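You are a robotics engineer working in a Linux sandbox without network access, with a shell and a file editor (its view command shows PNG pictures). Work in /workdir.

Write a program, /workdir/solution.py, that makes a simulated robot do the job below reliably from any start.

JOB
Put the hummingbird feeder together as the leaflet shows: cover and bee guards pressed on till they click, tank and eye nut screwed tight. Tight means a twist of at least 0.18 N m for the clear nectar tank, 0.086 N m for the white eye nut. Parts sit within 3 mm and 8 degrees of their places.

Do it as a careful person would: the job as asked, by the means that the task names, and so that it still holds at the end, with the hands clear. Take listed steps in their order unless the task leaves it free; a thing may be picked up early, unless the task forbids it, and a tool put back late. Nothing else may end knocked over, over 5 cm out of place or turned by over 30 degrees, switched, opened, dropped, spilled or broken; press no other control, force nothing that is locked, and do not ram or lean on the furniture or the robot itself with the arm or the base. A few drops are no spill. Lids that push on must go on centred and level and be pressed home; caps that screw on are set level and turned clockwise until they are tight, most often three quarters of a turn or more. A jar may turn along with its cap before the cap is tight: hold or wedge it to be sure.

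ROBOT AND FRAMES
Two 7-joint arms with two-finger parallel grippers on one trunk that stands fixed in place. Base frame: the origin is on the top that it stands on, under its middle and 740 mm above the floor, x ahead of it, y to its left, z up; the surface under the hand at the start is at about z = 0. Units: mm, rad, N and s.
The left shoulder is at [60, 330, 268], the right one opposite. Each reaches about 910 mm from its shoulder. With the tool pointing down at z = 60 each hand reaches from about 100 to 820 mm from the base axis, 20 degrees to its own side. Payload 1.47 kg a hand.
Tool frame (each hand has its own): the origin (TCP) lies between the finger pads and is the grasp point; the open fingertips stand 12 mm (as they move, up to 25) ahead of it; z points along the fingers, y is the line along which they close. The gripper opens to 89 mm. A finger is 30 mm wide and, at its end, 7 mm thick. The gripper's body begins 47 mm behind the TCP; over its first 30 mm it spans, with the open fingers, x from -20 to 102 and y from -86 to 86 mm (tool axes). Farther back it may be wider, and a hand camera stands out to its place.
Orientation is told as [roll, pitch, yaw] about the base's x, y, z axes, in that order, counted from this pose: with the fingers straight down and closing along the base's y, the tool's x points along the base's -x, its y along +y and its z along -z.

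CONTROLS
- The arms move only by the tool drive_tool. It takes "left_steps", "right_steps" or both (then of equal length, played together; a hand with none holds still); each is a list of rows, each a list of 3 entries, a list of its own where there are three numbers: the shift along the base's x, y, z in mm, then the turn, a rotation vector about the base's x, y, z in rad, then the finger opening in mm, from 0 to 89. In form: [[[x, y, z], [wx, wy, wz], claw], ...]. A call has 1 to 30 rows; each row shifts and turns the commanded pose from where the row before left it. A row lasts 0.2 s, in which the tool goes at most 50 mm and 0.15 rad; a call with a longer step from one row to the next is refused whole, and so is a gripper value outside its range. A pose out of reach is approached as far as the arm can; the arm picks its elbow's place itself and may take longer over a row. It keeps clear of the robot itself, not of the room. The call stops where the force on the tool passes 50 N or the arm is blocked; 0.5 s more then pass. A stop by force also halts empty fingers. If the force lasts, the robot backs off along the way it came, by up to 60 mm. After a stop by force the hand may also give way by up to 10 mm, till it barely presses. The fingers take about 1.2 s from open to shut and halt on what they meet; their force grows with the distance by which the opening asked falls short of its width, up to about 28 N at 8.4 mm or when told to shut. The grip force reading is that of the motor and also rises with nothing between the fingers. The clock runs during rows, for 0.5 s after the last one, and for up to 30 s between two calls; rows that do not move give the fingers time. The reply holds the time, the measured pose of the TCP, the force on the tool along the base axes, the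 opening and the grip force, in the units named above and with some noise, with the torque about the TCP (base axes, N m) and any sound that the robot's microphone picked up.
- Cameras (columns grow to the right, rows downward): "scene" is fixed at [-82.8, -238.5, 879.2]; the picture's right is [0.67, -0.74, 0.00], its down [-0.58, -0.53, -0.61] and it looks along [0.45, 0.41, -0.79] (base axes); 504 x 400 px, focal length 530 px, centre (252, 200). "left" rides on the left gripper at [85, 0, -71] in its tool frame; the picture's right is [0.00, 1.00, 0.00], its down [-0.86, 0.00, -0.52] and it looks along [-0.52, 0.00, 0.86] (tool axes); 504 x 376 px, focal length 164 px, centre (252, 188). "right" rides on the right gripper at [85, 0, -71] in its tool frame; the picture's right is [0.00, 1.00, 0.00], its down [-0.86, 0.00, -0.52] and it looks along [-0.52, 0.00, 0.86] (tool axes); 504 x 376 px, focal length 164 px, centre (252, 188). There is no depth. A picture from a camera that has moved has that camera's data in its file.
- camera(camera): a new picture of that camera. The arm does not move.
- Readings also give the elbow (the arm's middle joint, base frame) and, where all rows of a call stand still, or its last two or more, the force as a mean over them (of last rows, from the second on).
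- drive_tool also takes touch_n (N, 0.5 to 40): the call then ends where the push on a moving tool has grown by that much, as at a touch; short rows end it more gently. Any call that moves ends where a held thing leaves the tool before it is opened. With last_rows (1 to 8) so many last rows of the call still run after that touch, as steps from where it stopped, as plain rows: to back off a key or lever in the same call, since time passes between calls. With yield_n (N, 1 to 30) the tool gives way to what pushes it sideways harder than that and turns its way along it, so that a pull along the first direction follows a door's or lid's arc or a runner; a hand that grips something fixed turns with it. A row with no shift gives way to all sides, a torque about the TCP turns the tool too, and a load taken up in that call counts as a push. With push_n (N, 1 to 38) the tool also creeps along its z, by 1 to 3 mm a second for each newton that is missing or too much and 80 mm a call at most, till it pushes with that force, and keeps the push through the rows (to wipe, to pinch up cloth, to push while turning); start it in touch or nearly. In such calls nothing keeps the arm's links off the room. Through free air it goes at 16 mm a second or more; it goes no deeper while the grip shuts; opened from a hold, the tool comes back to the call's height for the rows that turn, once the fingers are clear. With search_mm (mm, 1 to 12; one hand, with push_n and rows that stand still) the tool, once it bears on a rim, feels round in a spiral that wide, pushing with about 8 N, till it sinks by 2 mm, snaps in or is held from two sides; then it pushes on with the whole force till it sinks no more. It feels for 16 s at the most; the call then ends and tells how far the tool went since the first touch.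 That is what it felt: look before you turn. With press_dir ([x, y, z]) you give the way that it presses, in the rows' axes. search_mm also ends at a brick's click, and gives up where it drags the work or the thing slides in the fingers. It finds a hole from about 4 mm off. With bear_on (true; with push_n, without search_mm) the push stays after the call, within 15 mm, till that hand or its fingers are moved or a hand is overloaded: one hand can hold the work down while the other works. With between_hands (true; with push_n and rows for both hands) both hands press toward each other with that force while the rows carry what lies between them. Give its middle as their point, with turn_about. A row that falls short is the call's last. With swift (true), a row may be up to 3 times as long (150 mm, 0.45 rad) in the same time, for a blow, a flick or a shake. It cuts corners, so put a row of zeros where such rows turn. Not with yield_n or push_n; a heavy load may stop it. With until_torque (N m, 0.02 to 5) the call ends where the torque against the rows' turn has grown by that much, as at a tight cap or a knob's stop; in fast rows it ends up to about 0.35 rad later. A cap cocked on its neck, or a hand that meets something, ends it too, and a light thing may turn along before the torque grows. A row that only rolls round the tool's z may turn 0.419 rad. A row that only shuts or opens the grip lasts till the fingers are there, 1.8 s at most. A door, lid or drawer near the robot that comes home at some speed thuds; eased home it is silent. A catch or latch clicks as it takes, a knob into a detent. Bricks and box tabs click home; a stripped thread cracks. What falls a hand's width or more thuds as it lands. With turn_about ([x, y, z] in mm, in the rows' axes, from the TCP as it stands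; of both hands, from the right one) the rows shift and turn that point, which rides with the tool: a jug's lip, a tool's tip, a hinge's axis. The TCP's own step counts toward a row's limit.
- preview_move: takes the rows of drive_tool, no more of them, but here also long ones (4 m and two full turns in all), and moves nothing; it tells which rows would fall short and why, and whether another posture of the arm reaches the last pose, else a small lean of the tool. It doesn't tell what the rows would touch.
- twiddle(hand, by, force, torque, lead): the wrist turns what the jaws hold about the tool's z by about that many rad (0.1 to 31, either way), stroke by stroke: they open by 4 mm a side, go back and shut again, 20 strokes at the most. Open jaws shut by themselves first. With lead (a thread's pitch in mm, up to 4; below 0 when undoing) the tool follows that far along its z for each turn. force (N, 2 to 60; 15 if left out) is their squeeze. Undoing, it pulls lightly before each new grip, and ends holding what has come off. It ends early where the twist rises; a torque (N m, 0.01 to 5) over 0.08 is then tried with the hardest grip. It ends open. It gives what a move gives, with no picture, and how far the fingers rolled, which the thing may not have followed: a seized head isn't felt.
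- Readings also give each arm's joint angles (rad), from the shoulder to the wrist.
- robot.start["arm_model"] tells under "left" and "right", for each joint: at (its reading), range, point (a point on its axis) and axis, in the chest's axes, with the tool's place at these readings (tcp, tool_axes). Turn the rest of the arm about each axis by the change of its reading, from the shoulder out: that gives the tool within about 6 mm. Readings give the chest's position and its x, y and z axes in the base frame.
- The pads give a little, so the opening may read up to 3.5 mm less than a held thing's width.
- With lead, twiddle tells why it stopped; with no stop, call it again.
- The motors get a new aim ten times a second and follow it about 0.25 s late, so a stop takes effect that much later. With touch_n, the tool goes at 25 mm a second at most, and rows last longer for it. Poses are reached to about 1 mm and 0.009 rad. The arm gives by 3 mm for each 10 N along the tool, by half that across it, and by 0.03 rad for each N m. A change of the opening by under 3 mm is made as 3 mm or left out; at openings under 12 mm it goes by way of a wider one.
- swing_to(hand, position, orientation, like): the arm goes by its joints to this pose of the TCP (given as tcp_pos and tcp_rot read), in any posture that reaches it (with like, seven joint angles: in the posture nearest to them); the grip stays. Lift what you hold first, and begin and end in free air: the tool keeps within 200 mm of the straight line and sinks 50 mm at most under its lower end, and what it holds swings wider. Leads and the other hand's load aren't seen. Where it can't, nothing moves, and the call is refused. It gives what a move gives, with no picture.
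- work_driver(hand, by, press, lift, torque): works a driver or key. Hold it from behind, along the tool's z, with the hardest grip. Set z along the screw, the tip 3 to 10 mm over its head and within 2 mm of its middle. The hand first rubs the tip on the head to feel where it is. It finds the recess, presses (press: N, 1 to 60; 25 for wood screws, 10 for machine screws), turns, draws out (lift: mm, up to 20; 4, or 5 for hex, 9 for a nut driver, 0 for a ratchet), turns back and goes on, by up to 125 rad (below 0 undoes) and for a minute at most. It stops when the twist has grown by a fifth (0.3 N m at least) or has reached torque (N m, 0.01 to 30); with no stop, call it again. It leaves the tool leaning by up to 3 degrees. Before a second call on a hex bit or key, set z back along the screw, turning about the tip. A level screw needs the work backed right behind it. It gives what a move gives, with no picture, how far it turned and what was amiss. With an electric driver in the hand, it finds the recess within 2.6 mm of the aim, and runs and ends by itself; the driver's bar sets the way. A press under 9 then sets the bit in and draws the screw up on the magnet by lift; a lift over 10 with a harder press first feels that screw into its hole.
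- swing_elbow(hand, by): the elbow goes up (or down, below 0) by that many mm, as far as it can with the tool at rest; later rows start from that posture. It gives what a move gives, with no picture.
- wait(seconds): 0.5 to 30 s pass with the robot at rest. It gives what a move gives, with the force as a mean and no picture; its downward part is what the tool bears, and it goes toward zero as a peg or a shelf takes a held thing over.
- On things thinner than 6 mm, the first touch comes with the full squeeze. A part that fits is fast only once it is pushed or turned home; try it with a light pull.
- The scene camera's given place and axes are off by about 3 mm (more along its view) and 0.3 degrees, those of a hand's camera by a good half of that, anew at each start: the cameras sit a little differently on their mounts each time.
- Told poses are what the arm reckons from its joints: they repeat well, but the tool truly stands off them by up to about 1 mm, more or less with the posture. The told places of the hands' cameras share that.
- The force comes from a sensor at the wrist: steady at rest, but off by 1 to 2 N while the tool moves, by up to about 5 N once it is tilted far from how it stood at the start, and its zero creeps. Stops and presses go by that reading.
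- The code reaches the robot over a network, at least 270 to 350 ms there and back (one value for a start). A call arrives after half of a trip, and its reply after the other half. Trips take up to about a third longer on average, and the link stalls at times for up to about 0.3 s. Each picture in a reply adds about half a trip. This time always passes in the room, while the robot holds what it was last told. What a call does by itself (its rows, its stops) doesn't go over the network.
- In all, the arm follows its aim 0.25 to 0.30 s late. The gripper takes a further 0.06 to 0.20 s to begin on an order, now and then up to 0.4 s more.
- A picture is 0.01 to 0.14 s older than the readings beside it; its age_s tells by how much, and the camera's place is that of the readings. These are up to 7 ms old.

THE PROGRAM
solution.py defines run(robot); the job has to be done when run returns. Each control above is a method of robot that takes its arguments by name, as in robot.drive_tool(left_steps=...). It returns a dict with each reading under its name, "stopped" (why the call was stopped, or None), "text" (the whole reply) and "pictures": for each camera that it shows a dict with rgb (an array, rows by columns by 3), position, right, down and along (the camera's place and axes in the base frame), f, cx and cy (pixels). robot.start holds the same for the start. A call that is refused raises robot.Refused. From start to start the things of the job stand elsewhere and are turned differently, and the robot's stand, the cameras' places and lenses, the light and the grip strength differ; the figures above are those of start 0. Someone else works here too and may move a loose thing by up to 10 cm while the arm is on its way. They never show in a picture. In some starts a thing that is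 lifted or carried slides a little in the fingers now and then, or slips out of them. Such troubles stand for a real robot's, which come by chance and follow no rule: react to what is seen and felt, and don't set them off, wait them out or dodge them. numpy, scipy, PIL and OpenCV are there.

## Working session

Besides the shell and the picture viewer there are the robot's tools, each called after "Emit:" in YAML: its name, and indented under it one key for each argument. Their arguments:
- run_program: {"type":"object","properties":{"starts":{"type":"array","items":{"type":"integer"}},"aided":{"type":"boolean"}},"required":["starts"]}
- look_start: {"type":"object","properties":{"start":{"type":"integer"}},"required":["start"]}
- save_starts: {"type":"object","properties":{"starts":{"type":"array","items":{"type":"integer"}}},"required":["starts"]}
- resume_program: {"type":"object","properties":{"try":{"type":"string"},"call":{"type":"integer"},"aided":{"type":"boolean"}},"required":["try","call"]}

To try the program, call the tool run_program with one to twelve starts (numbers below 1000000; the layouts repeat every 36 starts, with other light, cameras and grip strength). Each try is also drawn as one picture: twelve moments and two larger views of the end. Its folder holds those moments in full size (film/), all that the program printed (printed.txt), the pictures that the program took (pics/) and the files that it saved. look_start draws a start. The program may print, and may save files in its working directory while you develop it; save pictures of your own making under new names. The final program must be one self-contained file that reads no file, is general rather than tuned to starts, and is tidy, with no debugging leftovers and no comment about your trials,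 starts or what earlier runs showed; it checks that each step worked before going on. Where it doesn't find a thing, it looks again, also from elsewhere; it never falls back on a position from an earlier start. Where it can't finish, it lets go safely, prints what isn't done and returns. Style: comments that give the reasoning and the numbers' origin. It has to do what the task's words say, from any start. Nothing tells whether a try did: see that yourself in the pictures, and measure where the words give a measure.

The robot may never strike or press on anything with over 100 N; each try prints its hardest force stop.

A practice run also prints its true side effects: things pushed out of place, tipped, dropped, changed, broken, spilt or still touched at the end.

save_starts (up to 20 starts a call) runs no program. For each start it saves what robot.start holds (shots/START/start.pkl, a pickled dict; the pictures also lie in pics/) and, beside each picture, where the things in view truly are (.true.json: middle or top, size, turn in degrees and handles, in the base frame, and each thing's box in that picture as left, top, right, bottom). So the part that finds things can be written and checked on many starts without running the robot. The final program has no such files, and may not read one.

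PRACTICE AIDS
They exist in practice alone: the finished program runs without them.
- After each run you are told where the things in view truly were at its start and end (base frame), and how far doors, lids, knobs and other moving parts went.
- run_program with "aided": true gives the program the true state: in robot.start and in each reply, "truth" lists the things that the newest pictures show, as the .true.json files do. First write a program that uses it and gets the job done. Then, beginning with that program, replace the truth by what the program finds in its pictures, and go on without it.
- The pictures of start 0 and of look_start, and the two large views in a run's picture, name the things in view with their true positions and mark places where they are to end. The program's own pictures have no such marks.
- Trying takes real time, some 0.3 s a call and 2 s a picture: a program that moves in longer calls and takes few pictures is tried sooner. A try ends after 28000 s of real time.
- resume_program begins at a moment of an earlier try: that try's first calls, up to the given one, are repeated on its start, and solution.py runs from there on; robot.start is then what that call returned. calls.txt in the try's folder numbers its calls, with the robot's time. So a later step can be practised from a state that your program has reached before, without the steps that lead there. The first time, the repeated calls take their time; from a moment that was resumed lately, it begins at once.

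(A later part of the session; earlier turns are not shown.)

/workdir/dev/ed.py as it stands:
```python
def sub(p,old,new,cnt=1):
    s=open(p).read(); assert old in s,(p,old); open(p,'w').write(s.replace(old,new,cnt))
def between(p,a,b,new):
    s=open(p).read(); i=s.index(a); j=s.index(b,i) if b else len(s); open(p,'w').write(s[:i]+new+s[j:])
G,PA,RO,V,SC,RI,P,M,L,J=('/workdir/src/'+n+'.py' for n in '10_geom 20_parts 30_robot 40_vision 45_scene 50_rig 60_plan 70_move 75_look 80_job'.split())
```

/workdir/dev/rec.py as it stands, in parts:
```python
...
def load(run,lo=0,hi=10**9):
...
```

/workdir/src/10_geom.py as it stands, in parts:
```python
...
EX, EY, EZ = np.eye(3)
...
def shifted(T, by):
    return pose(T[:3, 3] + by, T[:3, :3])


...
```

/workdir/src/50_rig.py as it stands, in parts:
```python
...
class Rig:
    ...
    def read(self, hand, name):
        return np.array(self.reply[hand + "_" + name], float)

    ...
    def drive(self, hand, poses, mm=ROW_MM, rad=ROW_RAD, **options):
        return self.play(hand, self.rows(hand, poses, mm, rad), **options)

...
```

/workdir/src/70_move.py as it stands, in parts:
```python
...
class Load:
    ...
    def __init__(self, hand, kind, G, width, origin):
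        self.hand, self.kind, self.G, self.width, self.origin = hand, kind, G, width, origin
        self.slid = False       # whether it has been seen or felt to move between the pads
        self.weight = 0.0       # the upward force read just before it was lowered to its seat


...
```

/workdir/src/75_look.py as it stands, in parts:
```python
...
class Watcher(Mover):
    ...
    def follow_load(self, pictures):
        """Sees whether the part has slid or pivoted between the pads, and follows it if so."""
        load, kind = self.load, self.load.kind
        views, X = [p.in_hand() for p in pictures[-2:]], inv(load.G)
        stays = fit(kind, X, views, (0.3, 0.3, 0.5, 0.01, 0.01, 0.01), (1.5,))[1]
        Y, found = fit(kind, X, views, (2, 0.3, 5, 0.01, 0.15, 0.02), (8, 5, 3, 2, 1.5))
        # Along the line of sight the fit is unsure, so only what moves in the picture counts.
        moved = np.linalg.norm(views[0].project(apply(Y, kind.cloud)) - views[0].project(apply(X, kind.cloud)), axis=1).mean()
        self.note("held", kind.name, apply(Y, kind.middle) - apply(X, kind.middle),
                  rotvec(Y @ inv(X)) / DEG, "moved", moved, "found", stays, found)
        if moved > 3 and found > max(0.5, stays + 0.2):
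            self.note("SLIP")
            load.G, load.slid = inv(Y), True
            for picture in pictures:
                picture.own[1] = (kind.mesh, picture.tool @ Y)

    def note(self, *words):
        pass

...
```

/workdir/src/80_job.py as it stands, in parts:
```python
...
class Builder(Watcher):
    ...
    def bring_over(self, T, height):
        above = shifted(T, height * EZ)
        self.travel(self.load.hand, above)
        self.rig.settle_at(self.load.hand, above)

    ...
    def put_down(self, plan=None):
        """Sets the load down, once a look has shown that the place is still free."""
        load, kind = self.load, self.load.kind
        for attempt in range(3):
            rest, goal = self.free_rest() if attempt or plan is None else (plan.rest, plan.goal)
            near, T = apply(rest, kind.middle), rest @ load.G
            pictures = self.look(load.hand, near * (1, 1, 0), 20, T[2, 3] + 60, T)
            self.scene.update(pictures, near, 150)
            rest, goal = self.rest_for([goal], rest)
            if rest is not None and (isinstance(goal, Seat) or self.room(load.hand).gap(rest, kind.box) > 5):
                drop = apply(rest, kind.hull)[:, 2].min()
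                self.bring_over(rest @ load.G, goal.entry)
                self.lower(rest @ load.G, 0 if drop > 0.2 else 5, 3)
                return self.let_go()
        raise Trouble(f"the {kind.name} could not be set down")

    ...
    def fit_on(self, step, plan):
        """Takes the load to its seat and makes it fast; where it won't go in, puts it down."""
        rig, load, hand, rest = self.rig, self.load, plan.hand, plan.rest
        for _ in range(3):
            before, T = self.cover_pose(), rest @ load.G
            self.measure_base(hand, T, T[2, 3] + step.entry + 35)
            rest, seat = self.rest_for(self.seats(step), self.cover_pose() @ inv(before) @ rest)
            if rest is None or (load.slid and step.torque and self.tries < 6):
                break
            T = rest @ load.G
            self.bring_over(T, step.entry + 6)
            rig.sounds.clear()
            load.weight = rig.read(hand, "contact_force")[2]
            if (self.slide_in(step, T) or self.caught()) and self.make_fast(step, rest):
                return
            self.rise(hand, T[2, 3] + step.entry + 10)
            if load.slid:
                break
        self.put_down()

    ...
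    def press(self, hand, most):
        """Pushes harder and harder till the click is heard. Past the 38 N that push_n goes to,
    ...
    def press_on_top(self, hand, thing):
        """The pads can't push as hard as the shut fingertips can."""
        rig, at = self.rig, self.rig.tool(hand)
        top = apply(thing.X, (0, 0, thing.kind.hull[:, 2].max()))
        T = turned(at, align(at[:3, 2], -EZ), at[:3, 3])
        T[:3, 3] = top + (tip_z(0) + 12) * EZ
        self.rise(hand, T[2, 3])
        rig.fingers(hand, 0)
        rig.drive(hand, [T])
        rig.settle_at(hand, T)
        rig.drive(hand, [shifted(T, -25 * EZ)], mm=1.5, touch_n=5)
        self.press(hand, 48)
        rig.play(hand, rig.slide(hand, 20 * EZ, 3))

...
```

View /workdir/v/a.png

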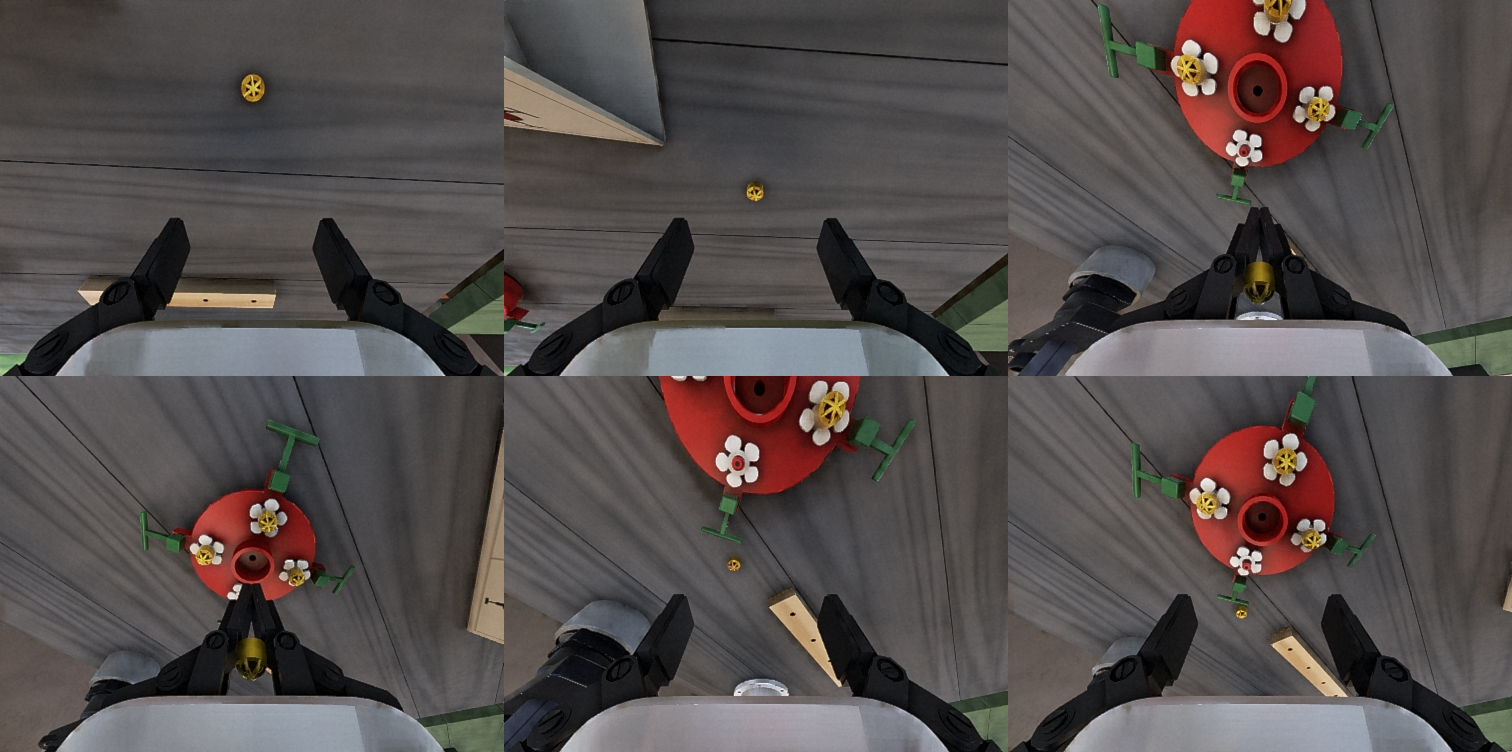

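```bash
cd /workdir && python3 - <<'E'
exec(open('dev/ed.py').read())
sub(M,'''        self.weight = 0.0       # the upward''','''        self.astray = False     # whether it has moved so far that its pose is unknown
        self.weight = 0.0       # the upward''')
sub(L,'''        if moved > 3 and found > max(0.5, stays + 0.2):
            self.note("SLIP")''','''        load.astray = max(stays, found) < 0.3       # a held part shows half its outline or more
        if moved > 3 and found > max(0.5, stays + 0.2):
            self.note("SLIP")''')
sub(J,'''            if rest is None or (load.slid and step.torque and self.tries < 6):
                break''','''            # A part that is to be screwed has to sit squarely on the tool's axis.
            if rest is None or (self.tries < 6 and (load.astray or (load.slid and step.torque))):
                break''')
sub(J,'''                self.bring_over(rest @ load.G, goal.entry)
''','''                self.bring_over(rest @ load.G, goal.entry + 30 * load.astray)
''')
sub(J,'''        rig.drive(hand, [shifted(T, -25 * EZ)], mm=1.5, touch_n=5)
        self.press(hand, 48)
''','''        if rig.drive(hand, [shifted(T, -20 * EZ)], mm=1.5, touch_n=5):      # else it isn't there
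            self.press(hand, 48)
''')
E
for d in runs/03[345]_start*; do echo "== $d"; awk '/===== eye nut/{f=1} f' $d/notes.txt | grep -E "=====|plan eye|TROUBLE|SLIP|inspect" | cut -c1-170 | awk '!(/plan/ && p==1){print} {p=0}' | grep -vE "inspect" | uniq -f2 | head -24; done 2>/dev/null | head -190
```

```text
== runs/033_start12
#783 1210s ===== eye nut try 1
#783 1216s plan eye nut [575.4 123.9  14.1] yaw 166.5 tilt 103.0 right Spot cost 4.67 w 29.4 lean 28>58 to [317.   5.   3.]
#789 1227s plan eye nut [577.7 122.9  14.2] yaw 166.0 tilt 103.8 right Spot cost 4.72 w 29.4 lean 29>58 to [317.   5.   3.]
#811 1260s ===== eye nut try 2
#811 1260s plan eye nut [316.5   5.3   2.9] yaw -149.9 tilt 17.0 right Seat cost 0.77 w 29.4 lean 17>0 to [ 443. -209.  188.]
#817 1266s plan eye nut [316.2   5.1   0. ] yaw 29.7 tilt 0.2 right Seat cost 0.60 w 29.4 lean 0>0 to [ 443. -209.  188.]
== runs/033_start14
#651 990s ===== eye nut try 1
#651 997s plan eye nut [94.7 48.2 14.1] yaw 78.1 tilt 102.9 right Spot cost 4.44 w 22.2 lean 2>2 to [385.  25.  14.]
#657 1012s plan eye nut [94.9 48.  14.1] yaw 79.0 tilt 103.3 right Spot cost 4.38 w 22.2 lean 2>2 to [385.  25.  14.]
#678 1044s ===== eye nut try 2
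#678 1050s plan eye nut [385.5  25.4  14.4] yaw -45.1 tilt 103.4 right Spot cost 4.26 w 29.4 lean 28>58 to [396.  44.   3.]
#683 1059s plan eye nut [385.6  24.6  14.3] yaw -44.8 tilt 104.0 right Spot cost 4.62 w 29.4 lean 29>58 to [396.  44.   3.]
#705 1093s ===== eye nut try 3
#705 1093s plan eye nut [395.8  44.4   2.7] yaw 45.3 tilt 17.0 right Seat cost 0.67 w 29.4 lean 17>0 to [ 433. -230.  188.]
#711 1099s plan eye nut [394.7  45.2   0.1] yaw 48.8 tilt 0.3 right Seat cost 0.57 w 29.4 lean 0>0 to [ 433. -230.  188.]
== runs/033_start15
#775 1436s ===== eye nut try 1
#775 1439s plan eye nut [413.1 537.   14.2] yaw 145.4 tilt 103.3 left Spot cost 4.94 w 29.4 lean 43>40 to [426. 584.   4.]
#783 1452s plan eye nut [412.7 537.9  14.2] yaw 145.8 tilt 103.6 left Spot cost 4.93 w 29.4 lean 44>40 to [426. 584.   4.]
#816 1491s ===== eye nut try 2
#816 1491s plan eye nut [426.7 583.9   3.7] yaw -59.9 tilt 20.3 left Seat cost 0.73 w 8.2 lean 20>0 to [394.  39. 188.]
#822 1498s plan eye nut [425.  587.3   0.1] yaw 121.0 tilt 0.3 left Seat cost 0.51 w 8.2 lean 0>0 to [394.  39. 188.]
== runs/033_start17
#843 1414s ===== eye nut try 1
#843 1418s plan eye nut [174.5 221.4  14.1] yaw 13.5 tilt 103.3 right Spot cost 4.97 w 22.2 lean 17>17 to [519. 100.  14.]
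#851 1437s plan eye nut [169.8 224.6  14.1] yaw 12.4 tilt 102.9 right Spot cost 4.99 w 22.2 lean 17>17 to [390. 138.  14.]
#872 1470s ===== eye nut try 2
#872 1474s plan eye nut [390.5 138.2  15.2] yaw -30.2 tilt 102.7 left Spot cost 4.27 w 29.4 lean 28>58 to [583. 185.   3.]
#883 1492s plan eye nut [393.1 137.7  14.3] yaw 148.3 tilt 103.9 left Spot cost 4.32 w 29.4 lean 29>58 to [602. 266.   3.]
#903 1516s ===== eye nut try 3
#903 1516s plan eye nut [602.1 266.3   2.8] yaw 164.8 tilt 17.4 left Seat cost 0.42 w 8.2 lean 17>0 to [378. -81. 188.]
#908 1523s plan eye nut [603.4 267.3   0.1] yaw -19.9 tilt 0.4 left Seat cost 0.30 w 8.2 lean 0>0 to [378. -81. 188.]
#1009 2093s TROUBLE the eye nut has come off its thread
#1018 2109s ===== eye nut try 4
#1065 2202s plan eye nut [445.8 -44.8  14.1] yaw -38.1 tilt 102.9 left Spot cost 4.23 w 29.4 lean 35>58 to [601. 263.   2.]
#1072 2250s plan eye nut [369.9 -16.6  60.1] yaw -160.4 tilt 95.5 right Spot cost 5.59 w 22.2 lean 32>18 to [310. 158.  18.]
#1083 2391s plan eye nut [ 357.8 -166.7    0. ] yaw 120.4 tilt 0.1 None
#1222 2661s TROUBLE no eye nut is to be found
#1222 2662s ===== eye nut try 5
#1362 2847s TROUBLE no eye nut is to be found
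#1362 2847s ===== eye nut try 6
#1491 3008s TROUBLE no eye nut is to be found
#1491 3008s ===== eye nut try 7
#1625 3175s TROUBLE no eye nut is to be found
#1625 3175s ===== eye nut try 8
#1671 3262s plan eye nut [482.4 -32.1  11.1] yaw 139.4 tilt 82.6 right Spot cost 5.59 w 8.2 lean 37>37 to [305. 160.  12.]
#1679 3325s plan eye nut [284.  -69.   14.1] yaw -97.6 tilt 103.0 None
== runs/033_start18
#708 1331s ===== eye nut try 1
#708 1333s plan eye nut [186.6 504.3  14.2] yaw -115.2 tilt 103.6 left Spot cost 4.28 w 29.4 lean 29>58 to [ 365. -117.    3.]
#714 1341s plan eye nut [187.  503.8  14.4] yaw -114.8 tilt 104.1 left Spot cost 4.32 w 29.4 lean 29>58 to [ 365. -117.    3.]
#732 1367s ===== eye nut try 2
#732 1367s plan eye nut [ 365.2 -117.5    3.2] yaw -60.0 tilt 17.1 left Seat cost 0.78 w 29.4 lean 17>0 to [382. 126. 188.]
#738 1372s plan eye nut [ 364.7 -117.9    0.1] yaw 119.8 tilt 0.5 left Seat cost 0.68 w 29.4 lean 0>0 to [382. 126. 188.]
== runs/033_start20
#740 1285s ===== eye nut try 1
#740 1285s plan eye nut [187.7 597.7  16.4] yaw -135.2 tilt 124.3 None
#749 1298s plan eye nut [161.1 581.3  14.1] yaw -46.7 tilt 103.0 left Spot cost 4.55 w 29.4 lean 28>58 to [404. -76.   3.]
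#755 1304s plan eye nut [160.4 580.6  14.4] yaw -46.9 tilt 104.1 left Spot cost 4.62 w 29.4 lean 29>58 to [404. -76.   3.]
#776 1332s ===== eye nut try 2
#776 1332s plan eye nut [404.9 -75.2   2.9] yaw 135.0 tilt 16.9 right Seat cost 0.63 w 8.2 lean 17>0 to [257. 144. 188.]
#785 1342s plan eye nut [406.5 -75.5   0.1] yaw 136.0 tilt 0.5 right Seat cost 0.24 w 8.2 lean 1>0 to [257. 144. 188.]
== runs/033_start33
#889 1423s ===== eye nut try 1
#889 1427s plan eye nut [322.1 134.   14. ] yaw 85.8 tilt 102.5 right Spot cost 4.14 w 29.4 lean 35>58 to [437. 142.   2.]
#896 1443s plan eye nut [321.7 131.6  14.2] yaw 85.4 tilt 103.6 right Spot cost 4.52 w 29.4 lean 36>58 to [437. 142.   2.]
#915 1472s ===== eye nut try 2
#915 1472s plan eye nut [436.8 141.9   1.7] yaw -119.9 tilt 9.1 left Seat cost 0.47 w 8.2 lean 9>0 to [349. -85. 188.]
#925 1489s plan eye nut [437.  141.5   0. ] yaw 56.0 tilt 0.1 left Seat cost 0.24 w 8.2 lean 0>0 to [349. -85. 188.]
== runs/033_start6
== runs/034_start13
#670 1243s ===== eye nut try 1
#670 1246s plan eye nut [317.9 149.5  14.1] yaw 6.9 tilt 103.0 left Spot cost 4.75 w 29.4 lean 28>58 to [600. 266.   3.]
#677 1259s plan eye nut [318.6 149.4  14.4] yaw 7.8 tilt 104.1 left Spot cost 4.80 w 29.4 lean 29>58 to [600. 266.   3.]
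#687 1270s TROUBLE the eye nut has slipped out
#692 1275s ===== eye nut try 2
#692 1278s plan eye nut [487.8 235.   14.1] yaw -74.5 tilt 103.3 left Spot cost 4.30 w 29.4 lean 28>58 to [583. 185.   3.]
#698 1285s plan eye nut [487.3 235.2  14.2] yaw -74.9 tilt 103.8 left Spot cost 4.57 w 29.4 lean 36>58 to [600. 264.   2.]
#721 1313s ===== eye nut try 3
#721 1313s plan eye nut [600.6 263.8   1.4] yaw -0.2 tilt 9.3 left Seat cost 0.72 w 29.4 lean 9>0 to [368. -39. 188.]
#727 1318s plan eye nut [600.  264.6   0. ] yaw 4.6 tilt 0.2 left Seat cost 0.69 w 29.4 lean 0>0 to [368. -39. 188.]
== runs/034_start16
#637 1034s ===== eye nut try 1
#637 1039s plan eye nut [458.9 -26.9  14.2] yaw 56.6 tilt 103.3 right Spot cost 4.43 w 29.4 lean 28>58 to [316.  24.   3.]
#644 1052s plan eye nut [459.7 -26.1  14.2] yaw 57.3 tilt 103.5 right Spot cost 4.44 w 29.4 lean 28>58 to [316.  24.   3.]
#664 1082s ===== eye nut try 2
#664 1082s plan eye nut [315.3  23.6   2.8] yaw 44.5 tilt 16.8 right Seat cost 0.79 w 29.4 lean 17>0 to [ 401. -221.  188.]
#670 1089s plan eye nut [314.3  25.2   0.1] yaw 44.3 tilt 0.6 right Seat cost 0.68 w 29.4 lean 1>0 to [ 401. -221.  188.]
== runs/034_start19
#956 1752s ===== eye nut try 1
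#956 1755s plan eye nut [ 390.6 -128.7   14.1] yaw 104.5 tilt 103.3 left Spot cost 5.18 w 29.4 lean 28>58 to [ 383. -135.    3.]
#967 1778s plan eye nut [ 389.3 -132.    14.2] yaw 104.1 tilt 103.8 left Spot cost 6.08 w 22.2 lean 29>54 to [393. -58.  13.]
#990 1816s ===== eye nut try 2
#990 1816s plan eye nut [393.  -57.5  12.7] yaw 74.8 tilt 20.9 right Seat cost 0.86 w 29.4 lean 21>0 to [290. 177. 188.]
#1002 1832s plan eye nut [392.4 -58.7   0. ] yaw 61.1 tilt 0.3 right Seat cost 0.50 w 8.2 lean 0>0 to [290. 177. 188.]
== runs/034_start2
== runs/034_start21
#820 1361s ===== eye nut try 1
#820 1361s plan eye nut [ 402.8 -174.9    3.1] yaw 149.7 tilt 16.8 left Seat cost 0.35 w 8.2 lean 17>0 to [348. 133. 188.]
#825 1366s plan eye nut [ 403.2 -173.5    0.1] yaw 149.8 tilt 0.4 left Seat cost 0.24 w 8.2 lean 0>0 to [348. 133. 188.]
== runs/034_start4
#1170 2464s ===== eye nut try 1
#1170 2466s plan eye nut [370.3 511.3   9.4] yaw 157.8 tilt 103.0 left Spot cost 10.36 w 22.2 lean 2>2 to [415. -35.  14.]
#1175 2478s plan eye nut [369.  508.   14.1] yaw 155.8 tilt 103.2 left Spot cost 9.86 w 22.2 lean 2>2 to [415. -35.  14.]
#1199 2504s ===== eye nut try 2
#1199 2512s plan eye nut [414.  -34.9  13.8] yaw -134.7 tilt 102.7 right Spot cost 4.50 w 29.4 lean 28>58 to [415.  63.   3.]
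#1209 2530s plan eye nut [414.5 -34.7  14.2] yaw -135.5 tilt 103.5 right Spot cost 4.55 w 29.4 lean 36>58 to [417.  62.   2.]
#1229 2554s ===== eye nut try 3
#1229 2555s plan eye nut [417.2  61.3   1.7] yaw -120.0 tilt 9.3 left Seat cost 0.66 w 8.2 lean 9>0 to [291. 268. 188.]
#1240 2569s plan eye nut [416.6  62.2   0. ] yaw 64.3 tilt 0.1 left Seat cost 0.42 w 8.2 lean 0>0 to [291. 268. 188.]
== runs/034_start8
== runs/034_start9
#682 1090s ===== eye nut try 1
#682 1091s plan eye nut [163.5 287.6  14.2] yaw 172.0 tilt 103.3 right Spot cost 13.88 w 29.4 lean 51>51 to [418. 230.  14.]
#691 1107s plan eye nut [163.4 287.2  14.2] yaw 171.5 tilt 103.7 right Spot cost 13.68 w 29.4 lean 51>51 to [418. 230.  14.]
#709 1133s ===== eye nut try 2
#709 1138s plan eye nut [418.9 230.3  13.7] yaw 120.2 tilt 103.2 right Spot cost 4.75 w 29.4 lean 28>58 to [474. 222.   3.]
#717 1158s plan eye nut [419.6 229.2  14.2] yaw 120.1 tilt 103.7 right Spot cost 5.42 w 29.4 lean 29>58 to [474. 222.   3.]
#737 1197s ===== eye nut try 3
#737 1197s plan eye nut [474.2 222.4   3.5] yaw 75.1 tilt 17.0 left Seat cost 1.13 w 8.2 lean 17>0 to [383. -12. 188.]
#746 1214s plan eye nut [472.1 222.4   0. ] yaw 69.3 tilt 0.2 left Seat cost 0.63 w 29.4 lean 0>0 to [383. -12. 188.]
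== runs/035_start22
#719 1103s ===== eye nut try 1
#719 1110s plan eye nut [  5.  116.1  11.1] yaw -67.9 tilt 82.6 left Spot cost 9.61 w 8.2 lean 0>26 to [439.  96.  15.]
#724 1118s plan eye nut [  7.9 120.6  14.2] yaw -167.5 tilt 103.5 left Spot cost 11.28 w 22.2 lean 6>6 to [478.  90.  14.]
#749 1149s ===== eye nut try 2
#749 1154s plan eye nut [477.7  89.9  14.2] yaw 60.0 tilt 103.1 right Spot cost 4.43 w 29.4 lean 28>58 to [435. 123.   3.]
#759 1172s plan eye nut [478.   88.1  14.2] yaw 60.4 tilt 103.8 right Spot cost 4.46 w 29.4 lean 36>58 to [438. 122.   2.]
#784 1199s ===== eye nut try 3
#784 1200s plan eye nut [438.6 122.    1.6] yaw -135.0 tilt 9.2 right Seat cost 0.53 w 29.4 lean 9>0 to [235.  -2. 188.]
#789 1205s plan eye nut [437.1 122.5   0. ] yaw 38.6 tilt 0.3 right Seat cost 0.49 w 29.4 lean 0>0 to [235.  -2. 188.]
== runs/035_start23
#717 1143s ===== eye nut try 1
#717 1147s plan eye nut [102.1 178.9  14.2] yaw -80.9 tilt 103.7 left Spot cost 4.84 w 29.4 lean 36>58 to [482. 123.   2.]
#723 1155s plan eye nut [102.9 178.2  14.2] yaw -81.5 tilt 103.6 left Spot cost 4.82 w 29.4 lean 36>58 to [482. 123.   2.]
#740 1175s ===== eye nut try 2
#740 1175s plan eye nut [482.2 122.8   1.6] yaw 149.8 tilt 9.3 left Seat cost 0.32 w 8.2 lean 9>0 to [ 379. -105.  188.]
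#745 1181s plan eye nut [482.3 123.5   0. ] yaw 150.0 tilt 0.1 left Seat cost 0.28 w 8.2 lean 0>0 to [ 379. -105.  188.]
== runs/035_start24
== runs/035_start25
#872 1444s ===== eye nut try 1
#872 1448s plan eye nut [147.5 150.   14.1] yaw -78.1 tilt 103.3 right Spot cost 4.40 w 29.4 lean 28>58 to [384. 196.   3.]
#881 1464s plan eye nut [146.6 150.2  14.2] yaw -78.0 tilt 103.8 right Spot cost 4.23 w 29.4 lean 29>58 to [384. 196.   3.]
#902 1492s ===== eye nut try 2
#902 1492s plan eye nut [384.4 196.    2. ] yaw -135.1 tilt 17.1 right Seat cost 0.44 w 8.2 lean 17>0 to [376. -96. 188.]
#907 1499s plan eye nut [385.1 194.8   0. ] yaw 45.3 tilt 0.2 right Seat cost 0.32 w 8.2 lean 0>0 to [376. -96. 188.]
== runs/035_start26
#740 1173s ===== eye nut try 1
#740 1173s plan eye nut [ 427.2 -340.6    5.3] yaw -90.4 tilt 20.0 right Seat cost 1.30 w 29.4 lean 20>0 to [466. -59. 188.]
#748 1185s plan eye nut [ 398.1 -341.7   14.1] yaw -90.7 tilt 103.2 right Spot cost 24.10 w 22.2 lean 6>2 to [310. 138.  14.]
#753 1191s plan eye nut [ 398.  -341.7   14. ] yaw -90.8 tilt 102.7 right Spot cost 13.90 w 42.7 lean 41>41 to [318. 108.  23.]
#773 1217s ===== eye nut try 2
#773 1219s plan eye nut [316.7 108.4  24. ] yaw -5.1 tilt 83.0 right Spot cost 1.69 w 8.2 lean 23>58 to [300. 119.   0.]
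#779 1227s plan eye nut [316.4 123.1  14.7] yaw 28.1 tilt 103.9 right Spot cost 5.79 w 22.2 lean 30>54 to [296. 113.  13.]
#784 1234s plan eye nut [316.7 123.   14.3] yaw 28.0 tilt 103.5 right Spot cost 5.77 w 22.2 lean 29>54 to [296. 113.  13.]
#812 1270s ===== eye nut try 3
#812 1270s plan eye nut [296.1 113.   11.9] yaw 150.0 tilt 21.0 left Seat cost 0.65 w 8.2 lean 21>0 to [466. -59. 188.]
#820 1288s plan eye nut [308.4 140.8  13.9] yaw -27.4 tilt 101.9 left Spot cost 4.46 w 29.4 lean 34>58 to [398. 177.   2.]
#826 1301s plan eye nut [309.  141.   14.2] yaw -26.8 tilt 103.4 left Spot cost 4.56 w 29.4 lean 28>58 to [397. 175.   3.]
#847 1327s ===== eye nut try 4
#847 1327s plan eye nut [397.3 174.4   3.3] yaw 150.2 tilt 16.9 left Seat cost 0.39 w 8.2 lean 17>0 to [466. -59. 188.]
#852 1334s plan eye nut [395.7 174.2   0.1] yaw 150.1 tilt 0.4 left Seat cost 0.27 w 8.2 lean 0>0 to [466. -59. 188.]
== runs/035_start27
#728 1240s ===== eye nut try 1
#728 1242s plan eye nut [283.  371.9  14.3] yaw 39.9 tilt 103.8 left Spot cost 5.40 w 29.4 lean 36>58 to [402. -98.   2.]
#735 1256s plan eye nut [283.5 371.4  14.4] yaw 39.7 tilt 104.1 left Spot cost 5.74 w 29.4 lean 37>58 to [402. -98.   2.]
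#754 1289s ===== eye nut try 2
#754 1289s plan eye nut [403.1 -97.8   1.3] yaw 135.3 tilt 9.4 left Seat cost 0.21 w 8.2 lean 9>0 to [181.  36. 188.]
#759 1297s plan eye nut [403.  -96.8   0. ] yaw 135.8 tilt 0.2 left Seat cost 0.17 w 8.2 lean 0>0 to [181.  36. 188.]
== runs/035_start28
#749 1135s ===== eye nut try 1
#749 1135s plan eye nut [477.5  17.3   0.1] yaw 133.3 tilt 0.8 left Seat cost 0.64 w 29.4 lean 1>0 to [372. 314. 188.]
#754 1141s plan eye nut [477.3  16.6   0. ] yaw 134.5 tilt 0.1 left Seat cost 0.64 w 29.4 lean 0>0 to [372. 314. 188.]
== runs/035_start29
#702 1070s ===== eye nut try 1
#702 1073s plan eye nut [306.  407.   14.1] yaw 57.5 tilt 103.1 left Spot cost 7.57 w 22.2 lean 51>33 to [445.  15.  13.]
#709 1084s plan eye nut [306.3 407.7  14.2] yaw 58.7 tilt 103.7 left Spot cost 7.54 w 22.2 lean 51>33 to [445.  15.  10.]
#733 1131s ===== eye nut try 2
#733 1131s plan eye nut [445.3  15.3  10.4] yaw -135.0 tilt 19.8 right Seat cost 0.83 w 29.4 lean 20>0 to [192.  23. 188.]
#744 1145s plan eye nut [449.3  12.2   0.1] yaw 44.8 tilt 0.4 right Seat cost 0.48 w 29.4 lean 0>0 to [192.  23. 188.]
```

```bash
cd /workdir && sed -n 260,430p src/60_plan.py; grep -n "NUT = " -B3 -A22 src/20_parts.py
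```

```text
            usable = (lean < DEG) & (np.linalg.norm(grasps.G[:, :2, 3], axis=1) < 0.1)
        return np.where(usable, (lean / (20 * DEG)) ** 2, np.inf)

    def options(self, G, width):
        """(Cost beyond the bound, the part's pose) for a hand that holds the part at G."""
        return [(0.0, X) for X in self.poses]


class Spot:
    """A place on the table, where the part is to lie with direction d pointing down."""

    entry, screwed = 12.0, False

    def __init__(self, kind, d, xy):
        self.kind, self.xy = kind, xy
        self.lie = kind.lie_of(kind.lying(d, 0, xy))[0]
        self.downs = np.array([S[:3, :3] @ d for S in kind.spins(24)])

    def lean(self, G):
        """How far a hand that holds the part at G has to lean for it to lie so."""
        return math.acos(min(1.0, (self.downs @ G[:3, 2]).max()))

    def bound(self, grasps):
        lean = np.arccos(np.clip((grasps.G[:, :3, 2] @ self.downs.T).max(1), -1, 1))
        return (np.minimum(lean, MAX_LEAN) / (50 * DEG)) ** 2 + np.maximum(lean - MAX_LEAN, 0) * 2

    def options(self, G, width):
        """Where the hand can't turn a small part all the way, it lets go where the part will
        topple the rest, and a little over the table if the fingers would reach it first."""
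        kind, small = self.kind, self.kind.radius < 35
        lie = self.downs[(self.downs @ G[:3, 2]).argmax()]
        lean, axis = angle_between(lie, G[:3, 2]), unit(np.cross(lie, G[:3, 2]))
        boxes, least = hand_boxes(open_for(width), width), max(0.0, lean - MAX_LEAN)
        best = (np.inf, None, None)
        for short in np.arange(least, min(lean, 86 * DEG) + 1e-6, 4 * DEG):
            d, beyond = (rot(axis * a) @ lie for a in (short, short + 10 * DEG))
            if short > 0 and not (small and kind.falls_to(beyond) == self.lie):
                break
            drop = max(0.0, 2.0 - lowest(kind.lying(d, 0, self.xy) @ G, boxes))
            cost = 2 * (short - least) + 0.25 * drop
            if drop <= (15 if small else 0) and cost < best[0]:
                best = (cost, d, drop)
        cost, d, drop = best
        return [] if d is None else [(cost, shifted(kind.lying(d, k * PI / 12, self.xy), drop * EZ))
                                     for k in range(24)]


class Plan:
    """With which hand and grasp a part is taken (tool poses: pick, lifted) and where it is let go."""

    def __init__(self, cost, hand, G, width, poses, rest, goal):
        self.cost, self.hand, self.G, self.width = cost, hand, G, width
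        (self.pick, self.lifted), self.rest, self.goal = poses, rest, goal


class Planner:
    """Searches the grasps of one part with one hand, from the most promising on.
    least: the narrowest gap that the fingers may leave to other things."""

    def __init__(self, room, hand, kind, least=1.0):
        self.room, self.hand, self.kind, self.arm, self.least = room, hand, kind, room.arm, least
        self.reached, self.checks = {}, 0

    def arm_cost(self, poses):
        """The cost of the postures for poses, kept for others within a few mm and degrees."""
        key = np.round(np.array(poses)[:, :3, 1:] * (15, 15, 1 / 25)).astype(int).tobytes()
        if key not in self.reached:
            cost = 0.0
            for T in poses:
                q = self.arm.posture(T)
                if q is None:
                    cost = np.inf
                    break
                # Near a joint's end, stretched, or with a straight wrist, it moves less surely.
                cost = max(cost, 0.1 * (q[6] / 2.9) ** 2 + 0.8 * (q[6] / 2.9) ** 10
                           + 4 * max(0, q[3] - 2.9) + 2 * max(0, 1.1 - q[3])
                           + 2 * abs(q[4]) * max(0, 0.5 - abs(q[5])))
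            self.reached[key] = cost
        return self.reached[key]

    def hand_cost(self, poses, width):
        """The cost of narrow gaps at these poses."""
        self.checks += 1
        cost = 0.0
        for T in poses:
            gap = self.room.hand_gap(T, open_for(width), width)
            arm_gap = self.room.arm_gap(T, open_for(width)) if gap >= self.least else 0
            if arm_gap < 3:
                return np.inf
            cost = max(cost, 0.12 * (4 - gap), 0.07 * (25 - arm_gap))
        return cost

    def pick_cost(self, T, width):
        """The cost of the gaps when a part is taken at T, and the pose to which it is lifted:
        straight up, or back along the fingers where something overhangs them."""
        cost = self.hand_cost([T], width)
        for more, lifted in ((0, shifted(T, LIFT * EZ)), (0.3, backed(T, LIFT / math.cos(lean_of(T))))):
            more += self.hand_cost([lifted], width) if cost < np.inf else np.inf
            if more < np.inf:
                return max(cost, more), lifted
        return np.inf, None

    def best_rest(self, goal, G, width, below=np.inf, like=None):
        """The cheapest pose in which to leave the part at the goal: (cost, pose). It costs a
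        little to differ from the pose like."""
        ranked = []
        for k, (cost, X) in enumerate(goal.options(G, width)):
            T = X @ G
            cost += self.arm_cost([T, shifted(T, (goal.entry + 45) * EZ)])
            if like is not None:
                cost += 0.5 * norm(rotvec(inv(like) @ X)) + 0.01 * norm((X - like)[:3, 3])
            if goal.screwed:        # wound up for a long first stroke
                cost += 0.3 * abs(self.arm.polar(T)[3] - 2.2)
            elif isinstance(goal, Spot) and self.kind.fold == 1:
                # Left crosswise, it can be taken again with the hand either way round.
                cost += 0.3 * abs(math.cos(self.arm.polar(T)[3]))
            ranked.append((cost, k, X))
        best = (below, None)
        for cost, _, X in sorted(ranked):
            if cost >= best[0]:
                break
            cost += self.hand_cost([X @ G, shifted(X @ G, goal.entry * EZ)], width)
            if cost < best[0]:
                best = (cost, X)
        return best if best[1] is not None else (np.inf, None)

    def plan(self, X, goals, barred=()):
        """The cheapest plan from pose X to one of the goals (all of one type), or None.
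        barred: tool poses at which the part is not to be taken again."""
        grasps, best = Grasps.of(self.kind), None
        picks = np.array([X @ S for S in self.kind.spins(24)])[:, None] @ grasps.G
        up = picks[..., 2, :]
        tips = (up[..., 3] + up[..., 2] * grasps.tips - 15 * np.abs(up[..., 0])
                - (grasps.width / 2 + 13) * np.abs(up[..., 1]))
        lean = lean_of(picks)
        bounds = np.where((lean < MAX_LEAN) & (tips > 1.4),
                          (lean / (50 * DEG)) ** 2 + 0.15 * np.maximum(0, 2.5 - tips), np.inf)
        fixed = grasps.cost + goals[0].bound(grasps)
        total = fixed + bounds.min(0)
        for k in np.argsort(total):
            below = np.inf if best is None else best.cost - 0.03
            if total[k] >= below or self.checks > (6000 if best is None else 800):
                break
            if not grasps.fits(k):
                continue
            G, width = grasps.G[k], grasps.width[k]
            ranked = sorted((bounds[v, k] + self.arm_cost([T, backed(T, 70)]), v)
                            for v, T in enumerate(picks[:, k]) if bounds[v, k] < np.inf)
            if fixed[k] + ranked[0][0] >= below:
                continue
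            cost, pick = below - fixed[k], None
            for least, v in ranked:
                T = picks[v, k]
                if least < cost and all(norm(rotvec(inv(B) @ T)) > 0.3 or norm((B - T)[:3, 3]) > 20 for B in barred):
                    more, lifted = self.pick_cost(T, width)
                    if least + more < cost:
                        cost, pick = least + more, (T, lifted)
            if pick is None:
                continue
            for goal in goals:
                below = np.inf if best is None else best.cost
                more, rest = self.best_rest(goal, G, width, below - fixed[k] - cost)
                if rest is not None:
                    best = Plan(fixed[k] + cost + more, self.hand, G, width, pick, rest, goal)
        return best
164-                    (4.25, 22)], 32)],
165-            0, (0, 0, 8), [UPRIGHT, UPTURNED, (0.99, 0, -0.15)], [((0, 0, 18), EY, 46.0, 0, 0), ((0, 0, 6), EY, 43.0, 0, 1.0)],
166-            glare=14.0)
167:NUT = Kind("eye nut", "white",
168-           [lathe([(3.9, 0), (11.1, 0), (11.1, 14.3), (8.7, 16.3), (0, 16.3), (0, 10), (3.9, 10)], 24),
169-            apply(pose((0, 0, 28), rot(EX * PI / 2)),
170-                  lathe([(6.9, -4.1), (14.7, -4.1), (14.7, 4.1), (6.9, 4.1)], 24))],
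171-           2, (0, 0, 17), [UPRIGHT, (0, 0.974, 0.225), (0.992, 0, -0.128)],
172-           [((0, 0, 36), EY, 8.2, 0, 0), ((0, 0, 28), EX, 29.4, 0.5, 0.3),
173-            ((0, 0, 7), EX, 22.2, 2, 0), ((0, 0, 21.35), EZ, 42.7, 4, 3.0)])
174-PARTS = [BASIN, COVER, PERCH, FLOWER, GUARD, TANK, HAT, MOAT, NUT]
175-
176-# The wooden holders and the leaflet are only in the way.
177-BLOCK = Kind("wooden block", "wood", [holder_block()], 4, (0, 0, 10), [UPRIGHT])
178-BAR = Kind("wooden bar", "wood", [box(-135, 135, -20, 20, 0, 18)], 2, (0, 0, 9), [UPRIGHT])
179-KINDS = PARTS + [BLOCK, BAR]
180-# An A3 sheet leaning back by 30 degrees; x points from its foot to its back.
181-LEAFLET_FACE = pose((0, 0, 4), rot(EY * 30 * DEG))
182-LEAFLET = Kind("leaflet", "paper", [apply(LEAFLET_FACE, box(0, 3, -210, 210, 0, 298))],
183-               1, (75, 0, 130), [], creases=False)
184-
185-
186-class Thing:
187-    """One thing on the table. seat: its pose on the cover, once it has been fitted."""
188-
189-    def __init__(self, kind, X):
```

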